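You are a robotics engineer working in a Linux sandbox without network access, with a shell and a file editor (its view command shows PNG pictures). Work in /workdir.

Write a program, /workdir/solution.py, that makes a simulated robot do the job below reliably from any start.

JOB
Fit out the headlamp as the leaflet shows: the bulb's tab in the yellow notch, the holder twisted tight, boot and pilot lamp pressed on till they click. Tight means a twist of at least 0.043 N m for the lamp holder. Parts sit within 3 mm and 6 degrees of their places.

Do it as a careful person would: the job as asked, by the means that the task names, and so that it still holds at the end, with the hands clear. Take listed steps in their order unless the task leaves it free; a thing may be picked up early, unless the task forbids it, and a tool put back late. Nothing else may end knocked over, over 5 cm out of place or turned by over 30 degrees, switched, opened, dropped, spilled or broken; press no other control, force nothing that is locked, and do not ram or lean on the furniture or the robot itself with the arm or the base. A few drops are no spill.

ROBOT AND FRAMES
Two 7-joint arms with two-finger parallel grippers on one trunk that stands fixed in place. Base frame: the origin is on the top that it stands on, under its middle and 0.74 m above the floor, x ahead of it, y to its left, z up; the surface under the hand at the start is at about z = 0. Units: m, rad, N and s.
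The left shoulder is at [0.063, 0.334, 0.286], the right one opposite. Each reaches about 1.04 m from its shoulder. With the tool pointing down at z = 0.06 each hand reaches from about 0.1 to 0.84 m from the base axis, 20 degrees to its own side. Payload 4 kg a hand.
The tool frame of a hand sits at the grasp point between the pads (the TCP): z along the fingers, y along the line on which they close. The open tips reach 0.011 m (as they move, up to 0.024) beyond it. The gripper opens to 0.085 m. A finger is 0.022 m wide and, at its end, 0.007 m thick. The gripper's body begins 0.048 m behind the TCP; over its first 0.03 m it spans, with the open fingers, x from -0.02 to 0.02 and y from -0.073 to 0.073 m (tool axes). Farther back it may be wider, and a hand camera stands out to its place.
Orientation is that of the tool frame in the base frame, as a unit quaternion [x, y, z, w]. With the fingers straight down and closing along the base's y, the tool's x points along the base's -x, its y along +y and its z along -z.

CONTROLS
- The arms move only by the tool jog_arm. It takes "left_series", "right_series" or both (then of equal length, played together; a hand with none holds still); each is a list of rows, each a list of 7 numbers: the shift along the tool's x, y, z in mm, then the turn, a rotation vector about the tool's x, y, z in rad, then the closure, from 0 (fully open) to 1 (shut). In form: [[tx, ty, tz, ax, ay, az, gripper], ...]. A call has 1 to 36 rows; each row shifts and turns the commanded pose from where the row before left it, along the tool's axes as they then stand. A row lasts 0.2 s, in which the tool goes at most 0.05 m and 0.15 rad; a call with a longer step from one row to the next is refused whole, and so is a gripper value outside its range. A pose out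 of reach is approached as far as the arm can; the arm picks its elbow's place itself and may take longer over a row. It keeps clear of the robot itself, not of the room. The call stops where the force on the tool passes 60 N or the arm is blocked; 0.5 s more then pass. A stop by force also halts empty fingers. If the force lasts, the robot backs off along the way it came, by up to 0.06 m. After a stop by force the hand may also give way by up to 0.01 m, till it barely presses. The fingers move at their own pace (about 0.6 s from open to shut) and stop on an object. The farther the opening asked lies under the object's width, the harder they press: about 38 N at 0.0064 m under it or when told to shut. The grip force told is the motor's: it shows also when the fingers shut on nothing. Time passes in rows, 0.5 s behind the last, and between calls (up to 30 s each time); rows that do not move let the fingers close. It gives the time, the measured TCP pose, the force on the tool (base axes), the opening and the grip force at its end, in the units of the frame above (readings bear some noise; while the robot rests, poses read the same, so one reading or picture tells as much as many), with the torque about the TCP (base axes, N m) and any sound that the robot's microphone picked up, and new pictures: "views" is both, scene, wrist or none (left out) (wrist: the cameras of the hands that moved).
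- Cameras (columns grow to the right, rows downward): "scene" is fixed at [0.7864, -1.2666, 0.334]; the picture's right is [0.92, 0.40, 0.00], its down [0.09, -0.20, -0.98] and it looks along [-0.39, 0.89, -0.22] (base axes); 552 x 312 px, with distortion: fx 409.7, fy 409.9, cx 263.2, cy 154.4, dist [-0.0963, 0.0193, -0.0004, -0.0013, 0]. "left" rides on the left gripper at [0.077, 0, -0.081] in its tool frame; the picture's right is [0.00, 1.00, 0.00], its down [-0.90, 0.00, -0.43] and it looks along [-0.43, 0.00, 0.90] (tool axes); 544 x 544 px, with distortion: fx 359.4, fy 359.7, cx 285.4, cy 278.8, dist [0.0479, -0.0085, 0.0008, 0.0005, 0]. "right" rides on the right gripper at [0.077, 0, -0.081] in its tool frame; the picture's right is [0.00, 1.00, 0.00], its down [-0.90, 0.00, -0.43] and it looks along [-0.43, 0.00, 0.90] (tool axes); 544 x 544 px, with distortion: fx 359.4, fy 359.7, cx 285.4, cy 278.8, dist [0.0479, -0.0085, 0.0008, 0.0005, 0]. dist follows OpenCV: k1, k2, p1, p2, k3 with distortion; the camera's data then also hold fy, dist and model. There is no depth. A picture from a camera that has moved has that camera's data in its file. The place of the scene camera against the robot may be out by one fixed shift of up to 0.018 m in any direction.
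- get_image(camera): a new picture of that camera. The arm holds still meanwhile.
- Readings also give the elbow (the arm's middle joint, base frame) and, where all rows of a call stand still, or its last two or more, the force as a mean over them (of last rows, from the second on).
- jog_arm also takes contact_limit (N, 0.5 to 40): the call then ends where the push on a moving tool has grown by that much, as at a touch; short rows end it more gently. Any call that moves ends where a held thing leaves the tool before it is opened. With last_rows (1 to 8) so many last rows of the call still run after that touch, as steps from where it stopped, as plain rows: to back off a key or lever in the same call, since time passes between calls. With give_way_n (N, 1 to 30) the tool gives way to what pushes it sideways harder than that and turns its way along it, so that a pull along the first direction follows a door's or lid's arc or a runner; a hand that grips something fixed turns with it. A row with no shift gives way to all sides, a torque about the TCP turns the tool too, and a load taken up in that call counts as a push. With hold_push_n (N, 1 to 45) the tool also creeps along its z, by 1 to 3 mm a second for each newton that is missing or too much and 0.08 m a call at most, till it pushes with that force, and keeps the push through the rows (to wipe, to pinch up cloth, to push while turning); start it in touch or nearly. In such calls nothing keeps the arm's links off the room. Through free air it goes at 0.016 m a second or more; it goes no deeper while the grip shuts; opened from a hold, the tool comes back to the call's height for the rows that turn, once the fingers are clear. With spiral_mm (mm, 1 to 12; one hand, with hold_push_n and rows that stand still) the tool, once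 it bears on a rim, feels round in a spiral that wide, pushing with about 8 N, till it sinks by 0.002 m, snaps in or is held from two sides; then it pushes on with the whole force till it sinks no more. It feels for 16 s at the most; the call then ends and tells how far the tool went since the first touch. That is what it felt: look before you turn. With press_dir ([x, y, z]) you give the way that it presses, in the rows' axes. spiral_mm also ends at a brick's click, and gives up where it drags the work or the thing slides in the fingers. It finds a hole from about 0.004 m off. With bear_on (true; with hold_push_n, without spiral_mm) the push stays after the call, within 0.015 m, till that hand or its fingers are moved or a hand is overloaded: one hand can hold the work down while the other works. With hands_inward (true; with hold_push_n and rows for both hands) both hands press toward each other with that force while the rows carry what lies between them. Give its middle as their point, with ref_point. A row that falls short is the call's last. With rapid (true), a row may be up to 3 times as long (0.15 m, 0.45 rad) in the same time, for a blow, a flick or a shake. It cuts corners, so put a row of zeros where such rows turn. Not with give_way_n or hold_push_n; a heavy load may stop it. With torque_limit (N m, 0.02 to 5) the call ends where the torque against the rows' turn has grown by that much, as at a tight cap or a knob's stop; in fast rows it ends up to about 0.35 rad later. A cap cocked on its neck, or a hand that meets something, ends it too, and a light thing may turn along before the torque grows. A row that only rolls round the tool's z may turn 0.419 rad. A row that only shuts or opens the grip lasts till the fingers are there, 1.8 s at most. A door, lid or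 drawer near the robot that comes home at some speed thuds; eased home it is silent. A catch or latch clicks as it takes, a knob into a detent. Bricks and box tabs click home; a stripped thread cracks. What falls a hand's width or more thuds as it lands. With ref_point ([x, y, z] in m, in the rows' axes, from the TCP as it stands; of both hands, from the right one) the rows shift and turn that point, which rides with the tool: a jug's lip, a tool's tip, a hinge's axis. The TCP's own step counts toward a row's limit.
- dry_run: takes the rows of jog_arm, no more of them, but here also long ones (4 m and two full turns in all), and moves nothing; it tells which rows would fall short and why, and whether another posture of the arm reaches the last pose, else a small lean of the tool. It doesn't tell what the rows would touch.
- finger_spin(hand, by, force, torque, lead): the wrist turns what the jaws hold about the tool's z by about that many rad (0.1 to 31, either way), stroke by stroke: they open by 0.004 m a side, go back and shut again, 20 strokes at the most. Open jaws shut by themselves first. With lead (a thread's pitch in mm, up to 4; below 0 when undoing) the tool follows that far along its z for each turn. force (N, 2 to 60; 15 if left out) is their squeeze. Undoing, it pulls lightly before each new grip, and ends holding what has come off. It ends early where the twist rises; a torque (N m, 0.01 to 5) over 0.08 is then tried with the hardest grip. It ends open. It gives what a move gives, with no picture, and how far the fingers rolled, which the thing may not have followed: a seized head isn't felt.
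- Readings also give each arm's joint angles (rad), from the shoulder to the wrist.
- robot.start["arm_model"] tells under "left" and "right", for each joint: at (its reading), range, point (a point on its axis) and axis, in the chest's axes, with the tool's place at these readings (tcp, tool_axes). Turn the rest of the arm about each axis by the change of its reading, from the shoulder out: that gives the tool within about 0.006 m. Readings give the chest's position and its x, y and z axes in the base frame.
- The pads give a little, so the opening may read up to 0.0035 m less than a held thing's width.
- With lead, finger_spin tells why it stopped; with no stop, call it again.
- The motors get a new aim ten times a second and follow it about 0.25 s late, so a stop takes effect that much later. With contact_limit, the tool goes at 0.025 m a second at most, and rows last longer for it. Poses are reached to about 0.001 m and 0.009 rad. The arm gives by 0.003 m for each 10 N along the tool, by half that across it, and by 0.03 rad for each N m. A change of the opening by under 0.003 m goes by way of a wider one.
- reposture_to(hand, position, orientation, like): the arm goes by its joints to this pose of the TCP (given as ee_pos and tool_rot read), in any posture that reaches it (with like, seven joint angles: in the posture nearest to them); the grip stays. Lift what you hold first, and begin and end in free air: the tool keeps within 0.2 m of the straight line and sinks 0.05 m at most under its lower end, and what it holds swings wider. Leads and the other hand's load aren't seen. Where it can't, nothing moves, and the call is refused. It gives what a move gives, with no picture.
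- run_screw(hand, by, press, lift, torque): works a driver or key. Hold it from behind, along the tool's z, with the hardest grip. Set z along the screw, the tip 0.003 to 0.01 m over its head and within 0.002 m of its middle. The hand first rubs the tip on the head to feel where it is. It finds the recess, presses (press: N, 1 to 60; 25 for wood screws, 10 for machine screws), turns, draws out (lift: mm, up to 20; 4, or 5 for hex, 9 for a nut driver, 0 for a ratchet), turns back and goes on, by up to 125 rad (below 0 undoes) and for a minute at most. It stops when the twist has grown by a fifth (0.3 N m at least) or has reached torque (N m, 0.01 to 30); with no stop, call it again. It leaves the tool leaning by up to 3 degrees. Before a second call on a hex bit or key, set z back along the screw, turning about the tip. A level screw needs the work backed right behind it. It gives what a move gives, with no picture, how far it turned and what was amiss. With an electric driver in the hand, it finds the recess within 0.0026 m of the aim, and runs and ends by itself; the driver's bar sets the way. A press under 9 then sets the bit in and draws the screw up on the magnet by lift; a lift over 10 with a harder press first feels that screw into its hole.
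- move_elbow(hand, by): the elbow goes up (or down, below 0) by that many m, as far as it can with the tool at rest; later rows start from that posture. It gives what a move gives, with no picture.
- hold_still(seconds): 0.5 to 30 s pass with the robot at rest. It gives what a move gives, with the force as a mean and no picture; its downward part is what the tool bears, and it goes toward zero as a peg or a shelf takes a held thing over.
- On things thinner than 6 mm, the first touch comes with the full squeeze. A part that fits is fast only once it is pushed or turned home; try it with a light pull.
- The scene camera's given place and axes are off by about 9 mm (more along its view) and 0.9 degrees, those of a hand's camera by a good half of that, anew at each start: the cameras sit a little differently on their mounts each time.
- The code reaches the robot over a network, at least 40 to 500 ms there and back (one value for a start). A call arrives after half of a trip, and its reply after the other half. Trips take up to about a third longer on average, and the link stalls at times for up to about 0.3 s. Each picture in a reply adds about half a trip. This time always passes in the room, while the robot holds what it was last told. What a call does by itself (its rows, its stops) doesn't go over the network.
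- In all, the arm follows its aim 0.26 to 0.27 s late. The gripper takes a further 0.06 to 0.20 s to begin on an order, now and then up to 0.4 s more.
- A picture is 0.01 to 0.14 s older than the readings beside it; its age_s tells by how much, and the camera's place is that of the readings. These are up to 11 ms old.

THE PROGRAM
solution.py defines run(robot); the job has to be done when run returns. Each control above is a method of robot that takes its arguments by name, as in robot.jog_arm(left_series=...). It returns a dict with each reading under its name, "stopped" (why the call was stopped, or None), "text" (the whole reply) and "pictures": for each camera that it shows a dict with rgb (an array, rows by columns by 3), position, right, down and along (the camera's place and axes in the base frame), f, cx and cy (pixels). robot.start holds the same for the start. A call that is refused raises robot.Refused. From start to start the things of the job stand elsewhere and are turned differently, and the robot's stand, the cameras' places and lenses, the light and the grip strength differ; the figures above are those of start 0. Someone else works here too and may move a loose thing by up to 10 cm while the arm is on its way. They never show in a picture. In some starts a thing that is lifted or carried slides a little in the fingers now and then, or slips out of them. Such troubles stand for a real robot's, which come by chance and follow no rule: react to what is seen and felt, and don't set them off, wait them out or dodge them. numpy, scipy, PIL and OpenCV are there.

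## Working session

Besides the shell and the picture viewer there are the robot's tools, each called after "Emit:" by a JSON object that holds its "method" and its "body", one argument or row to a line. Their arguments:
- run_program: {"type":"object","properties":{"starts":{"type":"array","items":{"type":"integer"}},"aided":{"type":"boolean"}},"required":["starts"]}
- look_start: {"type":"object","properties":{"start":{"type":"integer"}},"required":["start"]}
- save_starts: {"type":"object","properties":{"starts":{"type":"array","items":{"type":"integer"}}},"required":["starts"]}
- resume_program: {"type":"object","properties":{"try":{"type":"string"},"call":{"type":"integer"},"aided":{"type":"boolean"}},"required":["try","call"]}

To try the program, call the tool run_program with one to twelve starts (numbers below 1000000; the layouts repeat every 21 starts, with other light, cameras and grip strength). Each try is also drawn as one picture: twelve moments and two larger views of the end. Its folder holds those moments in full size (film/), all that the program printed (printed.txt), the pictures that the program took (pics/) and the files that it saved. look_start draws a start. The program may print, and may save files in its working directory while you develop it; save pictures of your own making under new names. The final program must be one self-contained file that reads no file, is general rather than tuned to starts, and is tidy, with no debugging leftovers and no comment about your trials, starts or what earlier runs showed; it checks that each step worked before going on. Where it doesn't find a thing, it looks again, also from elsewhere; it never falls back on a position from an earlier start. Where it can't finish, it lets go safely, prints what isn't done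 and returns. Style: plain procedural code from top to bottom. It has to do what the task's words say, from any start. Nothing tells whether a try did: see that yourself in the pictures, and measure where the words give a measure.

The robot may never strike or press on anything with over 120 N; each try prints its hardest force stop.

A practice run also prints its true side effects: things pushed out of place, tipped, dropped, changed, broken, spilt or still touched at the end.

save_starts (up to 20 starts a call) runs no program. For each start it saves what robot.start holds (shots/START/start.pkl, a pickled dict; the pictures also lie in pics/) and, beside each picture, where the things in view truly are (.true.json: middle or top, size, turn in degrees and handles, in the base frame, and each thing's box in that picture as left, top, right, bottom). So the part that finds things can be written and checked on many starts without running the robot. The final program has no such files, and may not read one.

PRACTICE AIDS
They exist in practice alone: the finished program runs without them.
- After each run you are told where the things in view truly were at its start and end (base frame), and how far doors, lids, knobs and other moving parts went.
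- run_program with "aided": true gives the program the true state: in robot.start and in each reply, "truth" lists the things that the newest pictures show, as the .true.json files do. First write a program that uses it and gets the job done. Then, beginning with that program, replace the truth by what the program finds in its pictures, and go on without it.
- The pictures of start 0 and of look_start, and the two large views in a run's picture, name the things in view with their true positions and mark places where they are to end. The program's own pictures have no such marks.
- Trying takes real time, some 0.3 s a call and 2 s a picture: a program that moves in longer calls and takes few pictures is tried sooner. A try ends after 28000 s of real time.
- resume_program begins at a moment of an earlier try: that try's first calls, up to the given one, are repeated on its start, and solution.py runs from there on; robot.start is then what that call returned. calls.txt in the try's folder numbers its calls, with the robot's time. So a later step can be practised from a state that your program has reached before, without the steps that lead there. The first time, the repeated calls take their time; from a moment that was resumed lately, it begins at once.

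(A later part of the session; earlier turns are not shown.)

```bash
cd /workdir && cp solution.py tmp/solution_run020.py && md5sum solution.py && sed -n 420,940p solution.py
```

```text
2fc5ef3aebe4351131b960eea09d62cb  solution.py
    """Places where a patch of the part's colour and size has table round it, the likeliest first."""
    cell = 2 * MM
    grid, size = ground_grid(centre, half, min(part.middle, 25 * MM), cell), part.radius / cell
    total, weight = np.zeros(grid.shape[:2]), np.zeros(grid.shape[:2])
    for view in views:
        pixels = project(view, grid)
        clear, tints = sample(clear_of_fingers(view), pixels), sample(tint(view), pixels)
        own, ring = likeness(tints, part.colour) * clear, (size * 1.3 + 3, size * 1.3 + 9)
        seen, seen_round = disc_mean(clear, 0, size), disc_mean(clear, *ring) + 0.01
        patch = disc_mean(own, 0, size) / (seen + 0.01) - 1.5 * disc_mean(own, *ring) / seen_round
        bare = disc_mean(likeness(tints, GROUND) * clear, *ring) / seen_round
        trust = ramp(seen, 0.6, 1.0) * (0.3 / np.linalg.norm(grid - view.eye, axis=2))
        total += trust * np.maximum(patch, 0) * ramp(bare, 0.15, 0.5)
        weight += trust
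    score, places = total / (weight + 0.2), []
    score[(apart(grid, lamp.at) < LAMP_RIM) | ((grid - table.leaflet) @ heading(table.back) > 0.15)] = 0
    while score.max() > 0.1 and len(places) < 4:
        places.append(grid[np.unravel_index(score.argmax(), score.shape)])
        score[apart(grid, places[-1]) < 0.04] = 0
    return places


def tilt_of(pose):
    return math.acos(np.clip(pose.axis[2], -1, 1))


def middle_of(part, pose):
    return pose.foot + pose.axis * part.middle


def resting(part, x, y, tilt, direction, lift=0.0):
    """Foot and axis of a part that rests on the table with its middle over x, y."""
    axis = heading(direction) * math.sin(tilt) + UP * math.cos(tilt)
    rims = [(z * axis[2] - radius * abs(math.sin(tilt))) * MM for radius, *ends, _ in part.stack for z in ends]
    low = min(*rims, part.height * axis[2])
    return at_height(np.array([x, y, 0]) - axis * part.middle, lift - low), axis


def colour_fit(part, views, centre):
    """A function that tells how well a pose of the part covers its colours in the views, from -1 to 1."""
    windows = []
    for view in views:
        pixels, rays, step = window(view, centre, 48 * MM, 56)
        clear, tints = sample(clear_of_fingers(view), pixels).ravel(), sample(tint(view), pixels).reshape(-1, 3)
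        clear = clear * (1 - likeness(tints, WOOD))
        gains = np.array([0 * clear] + [(2 * likeness(tints, m) - 1) * clear for m in range(GLASS, GROUND)])
        area = (step * np.linalg.norm(centre - view.eye) / view.lens[0, 0] / part.radius) ** 2 / math.pi
        windows.append((view, rays, gains * area, np.arange(len(rays))))
    return lambda foot, axis: sum(gains[render(part, foot, axis, view, rays)[0], every].sum()
                                  for view, rays, gains, every in windows) / len(views)


def climb(score, start, steps, rounds):
    """Pattern search for the highest score."""
    x, steps, best = np.array(start, float), np.diag(steps).astype(float), score(start)
    for _ in range(rounds):
        for step in steps[steps.any(1)]:
            for sign in (1, -1):
                while (tried := score(x + sign * step)) > best:
                    x, best = x + sign * step, tried
        steps /= 2
    return best, x


def fit_part(part, views, near):
    """The pose (standing, on its head or lying) in which the part best explains the views, or None."""
    fit = colour_fit(part, views, near)

    def score(x):
        return fit(*resting(part, *x))

    poses = [climb(score, [*near[:2], tilt, 0], [6 * MM, 6 * MM, 0, 0], 3) for tilt in (0, math.pi)]
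    lying = [climb(score, [*near[:2], math.radians(tilt), direction], [5 * MM, 5 * MM, 0, 0], 1)
             for tilt in part.tilts for direction in np.arange(12) * math.pi / 6]
    poses += [climb(score, x, [3 * MM, 3 * MM, 0, 0.25], 3) for _, x in sorted(lying, key=lambda pose: -pose[0])[:3]]
    best = None
    for _, x in poses:
        lies = 0 < x[2] < math.pi
        spread = np.array([10 * MM, 10 * MM, 0.05 if lies else 1e-4, 0.3, 2.5 * MM])
        x, edges = snap_to_edges(part, views, lambda y: resting(part, *y), [*x, 0], spread)
        cover = score(x)
        quality = cover + 1.5 * edges + (0.1 if x[2] < 0.5 else 0) - 30 * max(0, -x[4])
        if cover > 0.25 and edges > 0.35 and (best is None or quality > best.quality):
            foot, axis = resting(part, *x)
            best = Bag(foot=foot, axis=axis, quality=quality, shape=part)
    if best:
        ring = circle(best.foot + best.axis * part.height / 2, 42 * MM, DEGREES[::6])
        alike = seen_mean(views, ring, lambda tints: likeness(tints, part.colour))
        best.quality -= 1.5 * np.mean(alike * (apart(ring, lamp.at) > LAMP_RIM + 0.015))
    return best if best and best.quality > 1.15 else None


# ---------------------------------------------------------------- finding the headlamp, and the parts' turns

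RIM_TOP = 16.7 * MM
SOCKET_OUT, SOCKET_TOP, SOCKET_RADIUS = 50.1 * MM, 61.6 * MM, 9.3 * MM


def socket_place():
    return lamp.at + heading(lamp.yaw) * SOCKET_OUT


def ring_fit(views, centre, radius, weights, reaches):
    """Fits a level circle to the edges in the views. Gives its centre and the share of it that was seen."""
    angles, share = np.arange(120) * math.pi / 60, 0.0
    for reach in reaches:
        matches = []
        for view in views:
            pixels = project(view, circle(centre, radius, angles))
            normals = unit(np.roll(pixels, 1, 0) - np.roll(pixels, -1, 0))[:, ::-1] * [-1, 1]
            offsets, strength = find_edges(tint(view) * np.float32(weights), pixels, normals, reach)
            clear = np.minimum(*(sample(clear_of_fingers(view), pixels + side * normals) for side in (3, -3)))
            matches.append((view, normals, dot(pixels, normals) + offsets, (clear > 0.9) * ramp(strength, 0.02, 0.08)))

        def misfit(x):
            points = circle(centre + [*x, 0], radius, angles)
            return np.concatenate([(dot(project(view, points), normals) - edge) * weight
                                   for view, normals, edge, weight in matches])

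        shift = solve(misfit, [0, 0], [reach / 2, reach / 3, reach / 4], 0.01)
        weight = np.concatenate([match[3] for match in matches])
        share = np.mean(weight * (np.abs(misfit(shift)) < 1.3 * weight))
        centre = centre + [*shift, 0]
    return centre, share


def find_lamp(views, near, half):
    """Looks for the headlamp's rim and its pilot socket, and notes them. Tells whether both are known."""
    cell = 2 * MM
    grid, size = ground_grid(near, half + 0.09, RIM_TOP, cell), LAMP_RIM / cell
    steel = seen_mean(views, grid, lambda tints: 2 * likeness(tints, SLATE) - 1)
    score = disc_mean(steel, 0.75 * size, size) - disc_mean(steel, size, 1.2 * size)
    score[np.abs(grid - near)[..., :2].max(2) > half] = -9
    best = grid[np.unravel_index(score.argmax(), score.shape)]
    rim, share = ring_fit(views, best, LAMP_RIM, (1, 2.5, 2.5), (8, 4, 2))
    if share < 0.35:
        return False
    lamp.yaw_known = lamp.yaw_known and apart(rim, lamp.at) < 8 * MM
    lamp.at = at_height(rim, 0)
    middles = circle(lamp.at + UP * SOCKET_TOP, SOCKET_OUT, DEGREES)[:, None]
    hole, ring = (seen_mean(views, circle(middles, radius, DEGREES[::30]), lambda tints: tints[..., 0])
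                  for radius in (3 * MM, 7.5 * MM))
    contrast = np.percentile(ring, 25, axis=1) - np.percentile(hole, 60, axis=1)
    if lamp.yaw_known:
        contrast[np.abs(wrap(DEGREES - lamp.yaw)) > 0.7] = 0
    socket, share = ring_fit(views, middles[contrast.argmax(), 0], SOCKET_RADIUS, (1, 1, 1), (4, 2))
    if contrast.max() > 0.3 and share > 0.5 and abs(apart(socket, lamp.at) - SOCKET_OUT) < 2 * MM:
        lamp.yaw, lamp.yaw_known = bearing(socket - lamp.at), True
    return lamp.yaw_known


def peak(values, width):
    """The direction in which values, one for each degree, are highest over about that many degrees; and how high."""
    smooth = gaussian_filter1d(values, width / 2.5, mode="wrap")
    return DEGREES[smooth.argmax()], smooth.max()


def yellow_notch(views):
    """The direction of the yellow mark on the headlamp's collar, or None."""
    points = circle(lamp.at + UP * 55 * MM, np.array([20, 22, 24])[:, None, None] * MM, DEGREES)
    direction, height = peak(seen_mean(views, points, lambda tints: ramp(tints[..., 2], 0.0, 0.5)).mean(0), 14)
    return direction if height > 0.12 else None


def on_part(pose, points):
    """Base-frame places of points given from the foot of a nearly upright part."""
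    return pose.foot + points @ turn(np.cross(UP, pose.axis)).T


def contacts_line(views, pose):
    """The direction of the line through the two contacts on the bulb's cap."""
    cell, half, score = 0.25 * MM, 11 * MM, np.zeros(360)
    grid = ground_grid([0, 0], half, 52 * MM, cell)
    pairs = (circle(ground_grid([0, 0], 3 * MM, 0, cell).reshape(-1, 1, 3), 3.3 * MM, DEGREES)[..., :2] + half) / cell
    for view in views:
        light = sample(tint(view)[..., 0], project(view, on_part(pose, grid)))
        dark = np.percentile(light[np.hypot(grid[..., 0], grid[..., 1]) < 5.5 * MM], 30)
        bright = ramp(light, dark + 0.1, dark + 0.6)
        spots = sample(disc_mean(bright, 0, 1.9 * MM / cell) - disc_mean(bright, 2.3 * MM / cell, 3 * MM / cell), pairs)
        score += np.minimum(spots, np.roll(spots, 180, 1)).max(0)
    return peak(score, 12)[0]


def bulb_turn(views, pose, expected=None):
    """The direction of the bulb's tab, which lies across its contacts; None where its side is in doubt."""
    direction = contacts_line(views, pose) + math.pi / 2
    if expected is not None:
        return expected + wrap(2 * (direction - expected)) / 2
    angles = direction + np.array([0, math.pi])[:, None] + np.radians([-5, -2, 2, 5])
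    points = on_part(pose, circle(UP * 36 * MM, np.array([14.8, 15.4, 16])[:, None, None, None] * MM, angles))
    evidence = np.zeros(2)
    for view in views:
        pixels = project(view, points)
        material, places = render(BULB, pose.foot, pose.axis, view, (points - view.eye).reshape(-1, 3))
        hidden = (material > GLASS) & ((places - pose.foot) @ pose.axis > BULB.middle / 2)
        clear = sample(clear_of_fingers(view), pixels) * ~hidden.reshape(points.shape[:-1])
        evidence += ((2 * likeness(sample(tint(view), pixels), BRASS) - 1) * clear).mean((0, 2))
    return None if np.ptp(evidence) < 0.6 else direction + math.pi * evidence.argmax()


def holder_turn(views, pose, expected=None):
    """The direction of the holder's red terminal. A rivet stands by each of the three; green follows red.
    Seen between the fingers the rivets tell less, so only a clear change from what is expected counts."""
    def ring(radii, z, measure):
        points = circle(UP * z * MM, np.array(radii)[:, None, None] * MM, DEGREES)
        return seen_mean(views, on_part(pose, points), measure).mean(0)

    rivets = ring((8.5, 9.5, 10.5), 31.3, lambda tints: ramp(tints[..., 1], 0.08, 0.3) * ramp(tints[..., 2], 0.0, 0.12))
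    direction = peak(rivets + np.roll(rivets, 120) + np.roll(rivets, 240), 16)[0]
    if expected is not None:
        change = wrap(3 * (direction - expected)) / 3
        return expected + (change if abs(change) > math.radians(6) else 0)
    redness = gaussian_filter1d(ring((5, 6, 7), 32, lambda tints: tints[..., 1]), 15, mode="wrap")
    thirds = (round(math.degrees(direction)) + np.arange(0, 360, 120)) % 360
    return DEGREES[thirds[(redness[thirds] - 2 * np.roll(redness[thirds], -1)).argmax()]]


def part_turn(part, views, pose, expected=None):
    """How a nearly upright bulb or holder is turned; None for the other parts, which look the same all round."""
    if tilt_of(pose) > 0.5 or part not in (BULB, HOLDER):
        return None
    return (bulb_turn if part is BULB else holder_turn)(views, pose, expected)


def station(part):
    """The point on the table over which the part is fitted."""
    return socket_place() if part is PILOT else lamp.at


def find_on_lamp(part, views):
    """The part's pose where it sits on or in its place on the headlamp, or None."""
    shape, best = Bag(**{**vars(part), "stack": part.stack[part.sunk:]}), None
    middle = station(part) + UP * (part.home + part.middle)
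    cover_of, spread = colour_fit(shape, views, middle), np.array([2 * MM, 2 * MM, 4 * MM, 0.05, 0.05])

    def place(x):
        axis = unit(np.array([x[3], x[4], 1]))
        return middle + x[:3] - axis * part.middle, axis

    for lift in (0, 4, 8, 14):
        x, edges = snap_to_edges(shape, views, place, [0, 0, lift * MM, 0, 0], spread)
        foot, axis = place(x)
        cover = cover_of(foot, axis)
        if cover > 0.35 and edges > 0.3 and (best is None or cover + 1.5 * edges > best.quality):
            best = Bag(foot=foot, axis=axis, quality=cover + 1.5 * edges, shape=shape)
    return best


def find_again(part, view, pose):
    """Tells whether the part is still there. A view from well above it also corrects its level place."""
    shift, edges = snap_to_edges(pose.shape, [view], lambda x: (pose.foot + [*x, 0], pose.axis), [0, 0], 5 * MM)
    foot, steepness = pose.foot + [*shift, 0], unit(view.eye - middle_of(part, pose))[2]
    cover = colour_fit(pose.shape, [view], middle_of(part, pose))(foot, pose.axis)
    there = edges > 0.25 and steepness * np.linalg.norm(shift) < 4.2 * MM
    if there and steepness > 0.7 and edges > 0.35 and cover > 0.15:
        pose.foot = foot
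    return there


def find_in_hand(part, view, expected):
    """Where the held part is, given where it was when gripped; it may have slid down or out of the fingers."""
    frame = np.array([expected.axis, np.cross(view.tool[:, 1], expected.axis), view.tool[:, 1]])
    spread = np.array([4 * MM, 0.8 * MM, 0.8 * MM, 0.03, 0.02])
    middle, best = expected.foot + expected.axis * part.middle, None

    def place(x):
        axis = unit(expected.axis + x[3:] @ frame[1:])
        return middle + x[:3] @ frame - axis * part.middle, axis

    slides = [-UP * depth * MM for depth in (0, 3, 6, 9, 12, -3)]
    if view.tool[2, 2] > -0.98:
        slides += [view.tool[:, 2] * depth * MM for depth in (5, 10)]
    for slide, swing in [(slide, 0) for slide in slides] + [(0 * UP, swing) for swing in (0.1, -0.1, 0.2, -0.2)]:
        x, share = snap_to_edges(part, [view], place, [*(frame @ slide), swing, 0], spread, (4, 3, 2))
        share -= 5 * np.linalg.norm(slide) + 0.6 * abs(swing)
        if best is None or share > best.quality:
            foot, axis = place(x)
            best = Bag(foot=foot, axis=axis, quality=share)
    return best


# ---------------------------------------------------------------- what the arm can reach, and the room for the hand

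DOWN = np.diag([-1.0, 1.0, -1.0])
UPPER_ARM, FOREARM, HAND = 0.4208, 0.3143, 0.3095
LEAFLET_HALF, LEAFLET_TOP, LEAFLET_DEPTH = 0.21, 0.27, 0.21
TRAVEL = 0.16
CELL = 3 * MM


def orient(yaw, lean=0.0):
    """Tool axes with the fingers down and closing level. A lean above 0 raises the camera's side."""
    return Rotation.from_euler("ZY", np.stack(np.broadcast_arrays(yaw, lean), -1)).as_matrix() @ DOWN


def yaw_of(tool):
    return bearing(tool[:, 1]) - math.pi / 2


def easy_yaw(point):
    """The yaw at which the wrist is in the middle of its range over this point."""
    return bearing(arm.shoulder - point)


def posture(tcp, tool):
    """With the elbow up: how strained the arm is (0 at ease, 1 at a limit), and the roll of its last joint."""
    reach = tcp - HAND * tool[..., 2] - arm.shoulder
    distance, out = np.linalg.norm(reach, axis=-1), unit(reach)
    hinge = unit(np.cross(UP, out))
    rise = np.arccos(np.clip((UPPER_ARM ** 2 + distance ** 2 - FOREARM ** 2) / (2 * UPPER_ARM * distance), -1, 1))
    forearm = unit(reach - UPPER_ARM * (out * np.cos(rise)[..., None] + np.cross(out, hinge) * np.sin(rise)[..., None]))
    wrist = unit(np.cross(forearm, tool[..., 2]))
    bend, swivel = np.arccos(np.clip([dot(forearm, tool[..., 2]), dot(wrist, hinge)], -1, 1))
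    roll = np.arctan2(dot(wrist, tool[..., 0]), -dot(wrist, tool[..., 1]))
    limits = [(distance, 0.31, 0.255), (distance, 0.67, 0.725), (bend, 1.7, 2.0), (bend, 0.5, 0.1), (swivel, 1.3, 2.2),
              (np.abs(roll), 1.7, 2.75)]
    return np.max([np.maximum((value - easy) / (hard - easy), 0) for value, easy, hard in limits], 0), roll


def find_leaflet(views):
    """Notes the middle of the leaflet's lower edge, and the direction in which its page leans back."""
    rows = np.array([-40, -15, -5, 5, 15, 40, 80]) * MM
    along, up = (values.ravel() for values in np.meshgrid(np.linspace(-0.28, 0.28, 29), rows))
    page = (np.abs(along) < LEAFLET_HALF) & (up > 0)
    offsets = np.column_stack([np.minimum(up, up / 2), along, np.maximum(up, 0)])

    def score(x):
        points = table.mat + turn(UP * x[2]) @ [*x[:2], 0] + offsets @ turn(UP * (x[2] + x[3])).T
        paper = seen_mean(views, points, lambda tints: likeness(tints, PAPER))
        return paper[page].mean() - paper[~page].mean()

    rough = sorted(itertools.product((0.12, 0.16, 0.2), (-0.12, 0, 0.12), DEGREES[::10], [0]), key=score)[-4:]
    x = max((climb(score, x, [0.02, 0.04, 0, 0.1], 4) for x in rough), key=lambda result: result[0])[1]
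    table.leaflet, table.back = table.mat + turn(UP * x[2]) @ [*x[:2], 0], x[2] + x[3]


def note_ground(views):
    """Adds what the views show as bare table or mat to the map."""
    for view in views:
        ground = likeness(tint(view), GROUND) * (1 - likeness(tint(view), PAPER))
        bare = sample(ground * clear_of_fingers(view), project(view, table.grid))
        table.bare |= (bare > 0.5) & (unit(table.grid - view.eye) @ view.axes[:, 2] > 0.55)
    note_bare(lamp.at, LAMP_RIM + 4 * MM)


def note_bare(centre, radius):
    """Takes a thing of known shape off the map, and works out how deep each cell lies within other things."""
    table.bare |= apart(table.grid, centre) < radius
    bare, square = table.bare.astype(np.uint8), np.ones((3, 3), np.uint8)
    bare = cv2.morphologyEx(cv2.morphologyEx(bare, cv2.MORPH_OPEN, square), cv2.MORPH_CLOSE, square)
    patches = cv2.connectedComponents(bare)[1]
    bare = patches == np.bincount(patches[bare > 0]).argmax()
    table.depth = (distance_transform_edt(~bare) - distance_transform_edt(bare)) * CELL


def intrusion(points, work):
    """How deep the points lie within the things round the place of work; below 0 where they are clear.
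    A thing on the map is taken as a low heap. What is behind the leaflet can't be seen, and is kept out of."""
    cells, z = np.clip((points - table.grid[0, 0])[..., :2] / CELL, 0, len(table.grid) - 1), points[..., 2]
    back, along, _ = np.moveaxis((points - table.leaflet) @ turn(UP * table.back), -1, 0)
    depth = np.max([np.minimum(sample(table.depth, cells) - np.where(z > 55 * MM, z / 2, 0), 0.12 - z),
                    np.min([back - z / 2, LEAFLET_HALF + 0.03 - np.abs(along), LEAFLET_TOP - z], 0),
                    back - LEAFLET_DEPTH,
                    np.minimum(0.11 - apart(points, arm.idle), z - arm.idle[2] + 0.13)], 0)
    posts = [(lamp.at, LAMP_RIM, 0.02), (lamp.at, 0.05, 0.04), (lamp.at, 0.025, 0.1), (socket_place(), 0.01, 0.062),
             (arm.shoulder, 0.06, 0.4)] + [(part.place, 0.025, part.height) for part in PARTS if part.place is not None]
    for centre, radius, top in posts:
        if apart(centre, work) > 0.02:
            depth = np.maximum(depth, np.minimum(radius - apart(points, centre), top - z))
    return depth


def hand_points(opening):
    """Points on the outside of the hand, in the tool frame, and the room that each should have."""
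    gap, tip = opening / 2, finger_tip(opening)
    flank = np.array([(0, 0, 11), (7, 0, 11), (13, -12, 8), (20, -38, 11)]) * MM
    finger = [(x, gap + y, tip + z) for y, z, half in flank for x in (-half, 0, half)]
    body = [(x, y, -0.048) for x in (-0.02, 0.02) for y in (0, gap + 0.03)]
    fittings = [(0.1, 0.015, -0.075), (0.1, 0.015, -0.11), (0.06, 0, -0.075), (0.09, 0.015, -0.15),
                (-0.06, 0.015, -0.085)]
    wrist = [(x, y, z) for x, y in ((0.045, 0), (0, 0.045), (-0.045, 0)) for z in (-0.08, -0.15, -0.23, -0.31)]
    points = np.array(finger + body + fittings + wrist)
    room = np.where(np.arange(len(points)) < len(finger), 7 * MM, 15 * MM)
    return np.concatenate([points, points * [1, -1, 1]]), np.concatenate([room, room])


def crowding(tcp, tool, opening, work):
    """0 where the hand has room, 1 where it touches a thing or the table."""
    points, room = hand_points(opening)
    points = tcp[..., None, :] + points @ np.swapaxes(tool, -1, -2)
    low = np.where(room > 10 * MM, 3 * MM - points[..., 2], -1)
    return np.maximum(np.maximum(intrusion(points, work), low) / room + 1, 0).max(-1)


def awkwardness(tcp, tool, opening, work):
    """The cost of coming down on these poses from the travel height."""
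    strain, roll = posture(tcp, tool)
    strain = np.maximum(strain, posture(tcp * [1, 1, 0] + UP * TRAVEL, tool)[0])
    crowded = crowding(tcp, tool, opening, work)
    lean = np.arccos(np.clip(-tool[..., 2, 2], -1, 1))
    return (2 * strain ** 2 + 20 * (strain > 1) + 1.5 * np.minimum(crowded, 3) ** 2 + 5 * (crowded > 1)
            + 1.5 * lean ** 2 + 0.02 * roll ** 2)


# ---------------------------------------------------------------- moving the arm

STILL = [0.0] * 6


def reading(name):
    return arm.reply[f"{arm.hand}_{name}"]


def listen(reply):
    """Notes a click in what the microphone picked up."""
    sounds = " ".join(line for line in reply["text"].splitlines() if line.startswith("heard"))
    arm.clicked = arm.clicked or "snap" in sounds or "click" in sounds


def note(reply):
    arm.reply = reply
    arm.tcp, arm.tool = np.array(reading("ee_pos")), Rotation.from_quat(reading("tool_rot")).as_matrix()
    arm.aim = arm.tcp, arm.tool
    listen(reply)


def jog(rows, **options):
    """Plays rows of shift and turn with the grip as it is. Gives why they were stopped, or None."""
    note(arm.robot.jog_arm(**{f"{arm.hand}_series": [[*map(float, row), arm.closure] for row in rows]}, **options))
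    return arm.reply["stopped"]


def path(start, tcp, tool, step):
    """Places and axes along a straight line; the hand turns the way round that its wrist allows."""
    swing = wrap(yaw_of(tool) - yaw_of(arm.aim[1]))
    if abs(swing) > 0.1:
        roll = reading("joint angles")[6] * (1 if arm.hand == "right" else -1)
        swing = wrap(swing, posture(tcp, tool)[1] - roll + wrap(easy_yaw(tcp) - easy_yaw(start)) - math.pi)
    lean = Rotation.from_matrix(arm.aim[1].T @ turn(-swing * UP) @ tool).as_rotvec()
    count = math.ceil(max(1, np.linalg.norm(tcp - start) / step, (abs(swing) + np.linalg.norm(lean)) / 0.14))
    shares = np.linspace(0, 1, count + 1)[:, None]
    return start + shares * (tcp - start), turn(shares * swing * UP) @ arm.aim[1] @ turn(shares * lean)


def move(tcp, tool=None, step=0.04, **options):
    """Goes to a pose. Tells whether it arrived."""
    tool = arm.aim[1] if tool is None else tool
    places, axes = path(arm.aim[0], tcp, tool, step)
    rows = [[*(before.T @ shift / MM), *Rotation.from_matrix(before.T @ after).as_rotvec()]
            for shift, before, after in zip(np.diff(places, axis=0), axes, axes[1:])]
    if any(jog(rows[k:k + 36], **options) for k in range(0, len(rows), 36)):
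        return False
    miss = np.linalg.norm(arm.tcp - tcp)
    if miss < 3 * MM:
        arm.aim = (arm.tcp + tcp) / 2, tool
    return miss < 10 * MM


def rise(height=TRAVEL):
    return arm.tcp[2] > height - 0.01 or move(at_height(arm.tcp, height))


def travel(tcp, tool):
    """Goes up and then across to above a pose, high enough to pass over everything on the way."""
    def risk(z):
        places, axes = path(at_height(arm.tcp, z), at_height(tcp, z), tool, 0.03)
        return max(0.5, crowding(places, axes, max(reading("opening"), 0.085 * (1 - arm.closure)), tcp).max())

    height = min(np.arange(TRAVEL, 0.37, 0.04), key=risk)
    return rise(height) and move(at_height(tcp, height), tool)


def set_opening(width):
    """Sets the opening for the next rows."""
    arm.closure = float(np.clip(1 - width / 0.085, 0, 1))


def fingers(width):
    """Opens or shuts the fingers to this width."""
    aim = arm.aim
    set_opening(width)
    if not jog([STILL]):
        arm.aim = aim


def raise_elbow():
    """Brings the elbow back up where it has swung aside."""
    if abs(reading("joint angles")[2]) > 0.55:
        note(arm.robot.move_elbow(hand=arm.hand, by=0.3))


def look():
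    """A new view from the hand's camera."""
    reply = arm.robot.get_image(camera=arm.hand)
    listen(reply)
    return make_view(reply["pictures"][arm.hand], arm.tcp, arm.tool, reading("opening"))


# ---------------------------------------------------------------- choosing how to take a part, and where to

YAWS = np.radians(np.arange(0, 360, 10))
LEANS = np.radians([0, 8, -8, 16, -16, 24, -24, 30, -30, 36, -36, 45, -45, 55, -55, 62])


def wanted_turn(part):
    """Where the bulb's tab and the holder's red terminal are to point as they go in: at the yellow notch.
    The holder's half turn then brings that terminal to the far side, as the leaflet has it."""
    return lamp.yaw + lamp.notch if part in (BULB, HOLDER) else None


def foot_height(part, tilt):
    return resting(part, 0, 0, abs(tilt), 0)[0][2]


def pad_place(part, grip, slant, floors, aside):
    """The part's foot and axis in the tool frame where the pads hold the longest stretch of it, or None.
    A part that lies across the pads counts as fully held only where they reach well past its axis.
    slant is the part's tilt against the tool; floors are (the tool's lean, the pads' least height over the foot)."""
    width, bottom, top = np.array(grip) * MM
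    tip, axis = finger_tip(width), np.array([-math.sin(slant), 0, -math.cos(slant)])
    x, depth = (values.ravel() for values in np.meshgrid(np.arange(-14, 15) * MM, np.arange(-4, 22, 0.5) * MM))
```

```bash
cd /workdir && sed -n 940,1453p solution.py
```

```text
    x, depth = (values.ravel() for values in np.meshgrid(np.arange(-14, 15) * MM, np.arange(-4, 22, 0.5) * MM))
    feet = np.column_stack([x, 0 * x, tip - depth]) - axis * (bottom + top) / 2
    line = feet[:, None] + np.linspace(bottom, top, 23)[:, None] * axis
    margin = 1e-6 + 5 * MM * math.sin(slant) ** 2
    hold = (np.abs(line[..., 0]) < 10 * MM) * (line[..., 2] < tip) * ramp(tip - line[..., 2], -margin, margin)
    stretch = (top - bottom) * hold.mean(1)
    rim = [(across, 0, tip) for across in np.linspace(-11 * MM, 11 * MM, 7)]
    rim += [(side * 11 * MM, 0, tip - back) for side in (-1, 1) for back in np.linspace(0, 0.036, 10)]
    pad = np.array(rim) - feet[:, None]
    along, off = pad @ axis, np.abs(np.cross(axis, pad)[..., 1])
    for radius, low, high, _ in part.stack:
        if radius * MM > width / 2 + 1.2 * MM:
            stretch[((off < radius * MM) & (along > (low - 2.5) * MM) & (along < (high + 2.5) * MM)).any(1)] = 0
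    for lean, least in floors:
        stretch[(pad @ [math.sin(lean), 0, -math.cos(lean)] < least).any(1)] = 0
    best = np.argmax(stretch - 0.2 * np.abs(x - aside) - 0.05 * depth)
    if stretch[best] < 3 * MM:
        return None
    return Bag(foot=feet[best], axis=axis, width=width, opening=part.opening, stretch=stretch[best], turn=None)


def free_spots(near):
    """Roomy places on the bare table within easy reach, other than this one."""
    grid, spots = table.grid[::4, ::4] + UP * 0.01, []
    score = np.minimum(-intrusion(grid, near), 0.08) - 0.1 * apart(grid, near)
    score[np.abs(apart(grid, arm.shoulder) - 0.45) > 0.15] = -1
    score[(np.abs(apart(grid, table.mat) - 0.26) > 0.1) | (apart(grid, near) < 0.06)] = -1
    for _ in range(6):
        spots.append(at_height(grid[np.unravel_index(score.argmax(), score.shape)], 0))
        score[apart(grid, spots[-1]) < 0.07] = -1
    return spots


def endings(part, tilt):
    """What to do with a part that has this tilt: (on the headlamp, its new tilt, the price of the detour)."""
    if tilt < 0.5:
        return [(True, 0.0, 0)]
    lying = [(False, math.radians(rest), 7 + rest / 90) for rest in part.tilts if math.radians(rest) < tilt + 0.15]
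    standing = [(False, math.radians(rest), (5 if part is BULB else 2) + rest / 30) for rest in {0, part.slack}]
    return [(True, 0.0, 0)] + standing + lying


def lamp_costs(part, held, lean, yaws):
    """The cost of fitting the held part with each of these yaws."""
    tools = orient(yaws, lean)
    return awkwardness(station(part) + UP * part.seat - tools @ held.foot, tools, part.opening, station(part))


def table_goal(part, held, lean, spots):
    """The easiest of these places to put the part down with this lean: the cost, the spot and the yaw."""
    tools, options = orient(YAWS, lean), []
    axes = tools @ held.axis
    tilt = math.acos(np.clip(axes[0, 2], -1, 1))
    for spot in spots:
        feet = (spot - axes * part.middle) * [1, 1, 0] + UP * foot_height(part, tilt)
        costs = awkwardness(feet - tools @ held.foot, tools, part.opening, spot)
        if tilt > 1:
            next_tools = orient(np.arctan2(-axes[:, 1], -axes[:, 0]), -0.5)
            costs += awkwardness(spot + UP * 0.03 + 0 * feet, next_tools, part.opening, spot)
        options.append((costs.min(), spot, YAWS[costs.argmin()]))
    return min(options, key=lambda option: option[0])


def holds(part, pose):
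    """All ways to hold the part: the yaws, the lean, the part in the hand, the ending with its lean, and a price."""
    tilt, direction = tilt_of(pose), bearing(pose.axis)
    if tilt < 0.5:
        sides = [(YAWS, 0.0)]
    elif tilt > 2.6:
        sides = [(YAWS, math.pi), (YAWS, -math.pi)]
    else:
        sides = [(np.array([direction]), tilt), (np.array([direction + math.pi]), -tilt)]
    for (yaws, signed), lean, (on_lamp, new_tilt, price) in itertools.product(sides, LEANS, endings(part, tilt)):
        slant = signed - lean
        new_lean = math.copysign(new_tilt, signed) - slant
        if abs(new_lean) > math.radians(part.steepest if on_lamp else 65) + 0.01:
            continue
        floors = [(lean, 2.5 * MM - foot_height(part, signed)),
                  (new_lean, part.tips if on_lamp else 2.5 * MM - foot_height(part, new_tilt))]
        grips = part.grips[:1] if on_lamp else part.grips
        for grip, aside in itertools.product(grips, (0, -5 * MM, 5 * MM) if abs(slant) < 0.5 else (0,)):
            if held := pad_place(part, grip, slant, floors, aside):
                looseness = 60 * abs(aside) + 150 * max(0, 10 * MM - held.stretch) + 3 * (grip != grips[0])
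                yield yaws, lean, held, on_lamp, new_lean, price + looseness
                narrow = Bag(**{**vars(held), "opening": held.width + 14 * MM})
                yield yaws, lean, narrow, on_lamp, new_lean, price + looseness + 0.7


def choose_grasp(part, pose):
    """The best way to take the part and to put it on the headlamp or, where it can't go there yet, on the table."""
    middle, best = middle_of(part, pose), None
    spots = free_spots(middle) if tilt_of(pose) > 0.5 else []
    for yaws, lean, held, on_lamp, new_lean, price in holds(part, pose):
        tools = orient(yaws, lean)
        tcps = middle - tools @ middle_of(part, held)
        costs = price + awkwardness(tcps, tools, held.opening, middle)
        for tcp, yaw in part.blocked:
            costs += 10 * (apart(tcps, tcp) < 0.02) * (np.abs(wrap(2 * (yaws - yaw))) < 0.8)
        if best and costs.min() > best.cost:
            continue
        if on_lamp:
            free = lamp_costs(part, held, new_lean, YAWS) + (0 if wanted_turn(part) is None else 4)
            goal_costs, goal_yaws = np.full(len(yaws), free.min()), np.full(len(yaws), YAWS[free.argmin()])
            spot, aligned = None, np.zeros(len(yaws), bool)
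            if pose.turn is not None:
                turned = yaws + wanted_turn(part) - pose.turn
                turned_costs = lamp_costs(part, held, new_lean, turned)
                aligned = turned_costs < goal_costs
                goal_costs, goal_yaws = np.minimum(turned_costs, goal_costs), np.where(aligned, turned, goal_yaws)
        else:
            goal_costs, spot, goal_yaw = table_goal(part, held, new_lean, spots)
            goal_yaws, aligned = np.full(len(yaws), goal_yaw), np.zeros(len(yaws), bool)
        k = np.argmin(costs + goal_costs)
        if best is None or (costs + goal_costs)[k] < best.cost:
            best = Bag(cost=(costs + goal_costs)[k], tool=tools[k], held=held, spot=spot, aligned=aligned[k],
                       new_tool=orient(goal_yaws[k], new_lean))
    return best


# ---------------------------------------------------------------- looking for things

def choose_arm(robot):
    """Takes the arm on the mat's side. Gives the mat's rough place, or None."""
    arm.robot, arm.closure, arm.load, arm.clicked = robot, 0.0, None, False
    cam.at = np.array([0.077, 0, -0.081])
    cam.axes = turn([0, -math.atan2(0.43, 0.9), 0]) @ turn(UP * math.pi / 2)
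    pictures = robot.start["pictures"]
    mats = [mat for name in ("left", "right", "scene") if (mat := find_mat(make_view(pictures[name])))]
    for hand, lean, yaw in itertools.product(("right", "left"), (0, 0.4), (0, -1.2, 1.2, -2.3, 2.3)):
        if not mats:
            use_arm(hand)
            if rise(0.31) and move(arm.tcp, orient(easy_yaw(arm.tcp) + yaw, lean)) and (mat := find_mat(look())):
                mats.append(mat)
    if mats:
        use_arm("left" if mats[0].middle[1] > 0 else "right")
    return mats[0].middle if mats else None


def use_arm(hand):
    start = arm.robot.start
    arm.hand, arm.shoulder = hand, at_height(start["arm_model"][hand]["point"][0], start["chest position"][2])
    note(getattr(arm, "reply", start))
    arm.idle = np.array(arm.reply["left_ee_pos" if hand == "right" else "right_ee_pos"])


def survey(middle):
    """Six views from high over a point, all round it."""
    views, way = [], -math.copysign(1, posture(arm.tcp, arm.tool)[1])
    rise(0.3)
    stops = (0.3, 0.05), (0.23, -0.04), (0.28, -0.06), (0.23, 0.04), (0.28, 0.06), (0.24, -0.05)
    for k, (height, aside) in enumerate(stops):
        tool = orient(easy_yaw(middle) + way * math.radians(52 * k - 130), 0.15 * (k % 2))
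        move(at_height(middle, height) + tool[:, 1] * aside, tool)
        views.append(look())
        if k == 2:
            raise_elbow()
    return views


def get_bearings(middle):
    """Calibrates the camera, and finds the headlamp, its notch, the free table and the parts. Tells whether it did."""
    for _ in range(3):
        views = survey(middle)
        mat = calibrate(views)
        if mat is None:
            middle = next((seen.middle for view in views if (seen := find_mat(view))), middle)
            continue
        learn_table(views, *mat)
        table.mat = middle = lamp.at = mat[0]
        lamp.yaw_known = False
        if find_lamp(views, middle, 0.15) and (notch := yellow_notch(views)) is not None:
            lamp.notch = notch - lamp.yaw
            find_leaflet(views)
            table.grid = ground_grid(middle, 0.5, 0, CELL)
            table.bare = np.zeros(table.grid.shape[:2], bool)
            note_ground(views)
            for part in PARTS:
                part.place = next(iter(sightings(part, views, middle, 0.45)), None)
            return True
    return False


def look_round(point, sides=(-50, 50)):
    """Close views of a point, with the wrist turned by so many degrees from the middle of its range."""
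    out, distance = -heading(easy_yaw(point)), apart(point, arm.shoulder)
    lean = math.asin(np.clip((distance - np.clip(distance, 0.27, 0.62)) / 0.45, -0.6, 0.6))
    views, roll = [], math.degrees(posture(arm.tcp, arm.tool)[1])
    for degrees in sorted(sides, key=lambda side: abs(side - roll)):
        tool = turn(np.cross(out, UP) * lean) @ orient(easy_yaw(point) + math.radians(degrees))
        travel(point - out * 0.14 * math.tan(lean), tool)
        views.append(look())
    note_ground(views)
    return views


def see_lamp():
    """Finds the headlamp from where the hand is, or else from higher up. Tells whether it did."""
    if find_lamp([look()], lamp.at, 0.12):
        return True
    views = []
    for degrees in (-60, 60):
        rise(0.24)
        move(at_height(lamp.at, 0.24), orient(easy_yaw(lamp.at) + math.radians(degrees)))
        views.append(look())
    return find_lamp(views, lamp.at, 0.2)


def search_lamp(part):
    """Yields the part's pose if it is in its place on the headlamp."""
    for sides in ((-50, 50), (-110, 0, 110)):
        views = look_round(lamp.at, sides)
        find_lamp(views, lamp.at, 0.12)
        if pose := find_on_lamp(part, views):
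            pose.views, pose.on_lamp = views, True
            yield pose


def search_near(part, places, sides=(-50, 50)):
    """Looks at each of these places, follows up what it sees from there, and yields the poses that it finds."""
    for _ in range(len(places) + 2):
        if not places:
            break
        near = places.pop(0)
        views = look_round(near, sides)
        poses = [pose for spot in sightings(part, views, near, 0.16)[:2] if (pose := fit_part(part, views, spot))]
        if poses:
            pose = max(poses, key=lambda pose: pose.quality)
            pose.views, pose.on_lamp = views, False
            if apart(middle_of(part, pose), near) < 0.05:
                yield pose
            else:
                places.insert(0, middle_of(part, pose))


def search(part):
    """Yields likely poses of the part: where it was last, then all over the table."""
    if part.place is not None:
        if apart(part.place, station(part)) < 0.03:
            yield from search_lamp(part)
        yield from search_near(part, [part.place])
        yield from search_near(part, [part.place], (-110, 0, 110))
    views = survey(table.mat)
    find_lamp(views, lamp.at, 0.15)
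    yield from search_near(part, sightings(part, views, table.mat, 0.48)[:3])
    yield from search_lamp(part)
    ring = circle(table.mat, 0.24, DEGREES[::40])
    yield from search_near(part, list(ring[intrusion(ring, table.mat) < 0.02]))


def locate(part):
    """The part's pose and turn, or None. A doubtful match counts only where the whole search finds no better."""
    set_opening(part.opening)
    pose = None
    for found in search(part):
        if pose is None or found.on_lamp or found.quality > pose.quality:
            pose = found
        if pose.on_lamp or pose.quality > 1.45:
            break
    if pose is None:
        return None
    part.place = middle_of(part, pose)
    pose.turn = part_turn(part, pose.views, pose)
    if part is BULB and pose.turn is None and tilt_of(pose) < 0.5:
        pose.turn = part_turn(part, pose.views + look_round(part.place, (-130, 130)), pose)
    for share in (0.2, 0.5, 0.8):
        note_bare(pose.foot + pose.axis * part.height * share, part.radius + 4 * MM)
    return pose


# ---------------------------------------------------------------- handling a part

TIGHT = 0.07    # N m: the 0.043 that is asked for, and a margin for the noise of the reading


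def pick(part, pose, tool, held):
    """Comes down over the part, watching that it stays there, and grips it. Tells whether it has it.
    A part that was missed on the way down and then found in the same place is only hidden from close by."""
    def grip_point():
        return middle_of(part, pose) - tool @ middle_of(part, held)

    confirmed = part.missed is not None and apart(part.missed, pose.foot) < 4 * MM
    set_opening(held.opening)
    above = travel(grip_point(), tool)
    for height, options in ((0.045, {}), (0, {"step": 0.012, "contact_limit": 4})):
        if above:
            move(grip_point() + UP * height, tool, **options)
        if np.linalg.norm(arm.tcp - grip_point() - UP * height) > (10 if height else 5) * MM:
            part.blocked.append((grip_point(), yaw_of(tool)))
            return False
        if not find_again(part, look(), pose) and not confirmed:
            part.missed = pose.foot
            return False
    if np.linalg.norm(arm.tcp - grip_point()) > 1.5 * MM:
        move(grip_point(), tool, step=0.004, contact_limit=4)
    fingers(held.width - 11 * MM)
    if abs(reading("opening") - held.width) > 4 * MM:
        fingers(held.opening)
        return False
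    middle = arm.tool.T @ (middle_of(part, pose) - arm.tcp) * [1, 0, 1]
    held.axis = unit(arm.tool.T @ pose.axis * [1, 0, 1])
    held.foot = middle - held.axis * part.middle
    held.turn = None if pose.turn is None else pose.turn - yaw_of(arm.tool)
    arm.load, part.blocked, part.missed = (part, held), [], None
    return True


def holding(part, held):
    """Tells whether the part is still between the fingers, and notes where it was last."""
    if arm.load:
        part.place = at_height(arm.tcp, 0)
        if reading("opening") < held.width - 5 * MM:
            arm.load = None
    return arm.load is not None


def let_go(part):
    fingers(part.opening)
    arm.load = None
    rise()


def check_hold(part, held):
    """Looks whether the part has slid or turned in the fingers, and brings held up to date. Gives the view."""
    view = look()
    pose = find_in_hand(part, view, Bag(foot=arm.tcp + arm.tool @ held.foot, axis=arm.tool @ held.axis))
    if pose.quality > 0.5:
        held.foot, held.axis = arm.tool.T @ (pose.foot - arm.tcp), arm.tool.T @ pose.axis
        if held.turn is not None and tilt_of(pose) < 0.5:
            held.turn = part_turn(part, [view], pose, held.turn + yaw_of(arm.tool)) - yaw_of(arm.tool)
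    return view


def slant_of(held):
    """The held part's tilt against the tool."""
    return math.atan2(-held.axis[0], -held.axis[2])


def set_down(part, held, spot, tool):
    """Puts the held part on the table with the tilt that it has in this tool pose."""
    tilt = slant_of(held) + math.atan2(tool[2, 0], -tool[2, 2])
    travel(spot, tool)
    for height in (0.03, 6 * MM):
        if not holding(part, held):
            return
        check_hold(part, held)
        tool = orient(yaw_of(tool), wrap(tilt - slant_of(held)))
        foot = at_height(spot - tool @ held.axis * part.middle, foot_height(part, tilt) + height)
        move(foot - tool @ held.foot, tool, **({"contact_limit": 3} if height < 0.01 else {}))
    if not arm.reply["stopped"]:
        move(arm.aim[0] - UP * 0.014, step=1 * MM, contact_limit=1.5)
    let_go(part)
    part.place = spot


def lamp_pose(part, held, grasp, height):
    """The tool pose that holds the part upright over its place with its foot at this height."""
    tool = orient(wanted_turn(part) - held.turn if grasp.aligned else yaw_of(grasp.new_tool), -slant_of(held))
    return station(part) + UP * (height + part.middle) - tool @ middle_of(part, held), tool


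def line_up(part, held, grasp):
    """Brings the part to just over its place, by looking at both. Tells whether it got there."""
    for _ in range(5):
        move(*lamp_pose(part, held, grasp, part.entry))
        if not holding(part, held):
            return False
        if not find_lamp([check_hold(part, held)], lamp.at, 0.01) and abs(slant_of(held)) < 0.5:
            return False
        tcp, tool = lamp_pose(part, held, grasp, part.entry)
        askew = Rotation.from_matrix(tool.T @ arm.tool).magnitude()
        if apart(tcp + tool @ held.foot, arm.tcp + arm.tool @ held.foot) < 1 * MM and askew < 0.035:
            break
    return True


def push(force, **options):
    """Presses straight down with this force."""
    jog([STILL] * 9, hold_push_n=force, press_dir=(arm.tool.T @ -UP).tolist(), **options)


def insert(part, held, grasp):
    """Carries the part to the headlamp, and pushes it into its place. Lets go only once it is in."""
    def is_in():
        return arm.clicked or (arm.tcp + arm.tool @ held.foot)[2] < part.seat + part.leeway

    for attempt in range(3):
        tcp, tool = lamp_pose(part, held, grasp, part.entry)
        travel(tcp, orient(yaw_of(tool), np.clip(-slant_of(held), -0.45, 0.45)))
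        if not holding(part, held) or not see_lamp():
            return
        check_hold(part, held)
        tcp, tool = lamp_pose(part, held, grasp, part.entry)
        if apart(tcp, arm.tcp) > 0.015 or abs(slant_of(held)) > 0.45:
            travel(tcp, tool)
        if not line_up(part, held, grasp):
            continue
        arm.clicked = False
        free = move(*lamp_pose(part, held, grasp, part.seat + 12 * MM), step=0.012, contact_limit=6)
        if free and part is BULB and grasp.aligned:
            check_hold(part, held)
            move(*lamp_pose(part, held, grasp, part.seat + 8 * MM), contact_limit=4)
        push(part.push)
        if not is_in() and holding(part, held):
            check_hold(part, held)
            if attempt and not is_in():
                push(part.push, spiral_mm=4)
        for force in (18, 26):
            if part.clicks and is_in() and not arm.clicked:
                push(force)
        if holding(part, held) and (arm.clicked if part.clicks else is_in()):
            let_go(part)
            part.place, part.seated, part.fast = station(part), True, part.clicks
            return


def tighten(pose):
    """Grips the holder where it sits and twists it clockwise, under a push, until it resists enough."""
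    held = pad_place(HOLDER, HOLDER.grips[0], 0, [(0, HOLDER.tips)], 0)
    if not pick(HOLDER, pose, orient(easy_yaw(lamp.at) + math.radians(105)), held):
        return
    start = yaw_of(arm.tool)
    if not HOLDER.twisted:
        jog([STILL] * 2 + [[0, 0, 0, 0, 0, 0.2]] * 14, hold_push_n=HOLDER.push, torque_limit=0.25)
    HOLDER.twisted = True
    while not HOLDER.fast and wrap(start - yaw_of(arm.tool), -0.5) < 3.8 and holding(HOLDER, held):
        before = yaw_of(arm.tool)
        if jog([[0, 0, 0, 0, 0, 0.025]] * 20, hold_push_n=HOLDER.push, torque_limit=TIGHT):
            jog([[0, 0, 0, 0, 0, 0.02]] + [STILL] * 4, hold_push_n=HOLDER.push)
            HOLDER.fast = reading("ft_torque")[2] > TIGHT
        if abs(wrap(before - yaw_of(arm.tool))) < 0.005:
            break
    let_go(HOLDER)


def points_at_notch(part, pose):
    return pose.turn is not None and abs(wrap(pose.turn - wanted_turn(part))) < math.radians(3.5)


def is_home(part, pose):
    """Whether the part sits finished in its place."""
    off = middle_of(part, pose) - station(part) - UP * (part.home + part.middle)
    if not pose.on_lamp or part.clicks:
        return pose.on_lamp and part.fast
    if math.hypot(off[0], off[1]) > 2.5 * MM or off[2] > 2.5 * MM or tilt_of(pose) > math.radians(5):
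        return False
    return points_at_notch(part, pose) if part is BULB else part.fast


def is_ready_to_twist(pose):
    """Whether the holder sits on the headlamp's collar, turned as it should be."""
    down = HOLDER.seated and pose.on_lamp and pose.foot[2] < HOLDER.seat + 5 * MM
    return down and (HOLDER.twisted or points_at_notch(HOLDER, pose))


def fit(part):
    """Finds the part and does whatever it needs next, until it is home. Tells whether it is."""
    for _ in range(20):
        rise()
        raise_elbow()
        pose = locate(part)
        if pose is None:
            print(f"The {part.name} is nowhere to be seen.")
            return False
        if is_home(part, pose):
            return True
        part.fast = False
        if part is HOLDER and is_ready_to_twist(pose):
            tighten(pose)
            continue
        part.seated = part.twisted = False
        grasp = choose_grasp(part, pose)
        if grasp is None or grasp.cost > 5:
            look_round(part.place, (-130, 0, 130))
            grasp = choose_grasp(part, pose)
        if grasp is None:
            print(f"The {part.name} lies where it can't be gripped.")
            return False
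        if pick(part, pose, grasp.tool, grasp.held):
            if grasp.spot is None:
                insert(part, grasp.held, grasp)
            else:
                set_down(part, grasp.held, grasp.spot, grasp.new_tool)
            put_away()
    return False


def put_away():
    """Sets whatever is still in the hand down on the table."""
    if arm.load and holding(*arm.load):
        part, held = arm.load
        lean = float(np.clip(-slant_of(held), -0.6, 1.1))
        _, spot, yaw = table_goal(part, held, lean, free_spots(arm.tcp))
        set_down(part, held, spot, orient(yaw, lean))


def run(robot):
    """Fits the parts in their order, and ends with the hand empty and clear."""
    left = list(PARTS)
    for part in PARTS:
        part.place, part.missed, part.blocked = None, None, []
        part.seated = part.twisted = part.fast = False
    try:
        middle = choose_arm(robot)
        if middle is not None and get_bearings(middle):
            while left and fit(left[0]):
                print(f"The {left.pop(0).name} is fitted.")
        else:
            print("The headlamp is nowhere to be seen.")
    except robot.Refused as refusal:
        print(f"The robot refused a move: {refusal}")
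    put_away()
    rise(0.2)
    if left:
        print("Not done: " + ", ".join(part.name for part in left) + ".")
```

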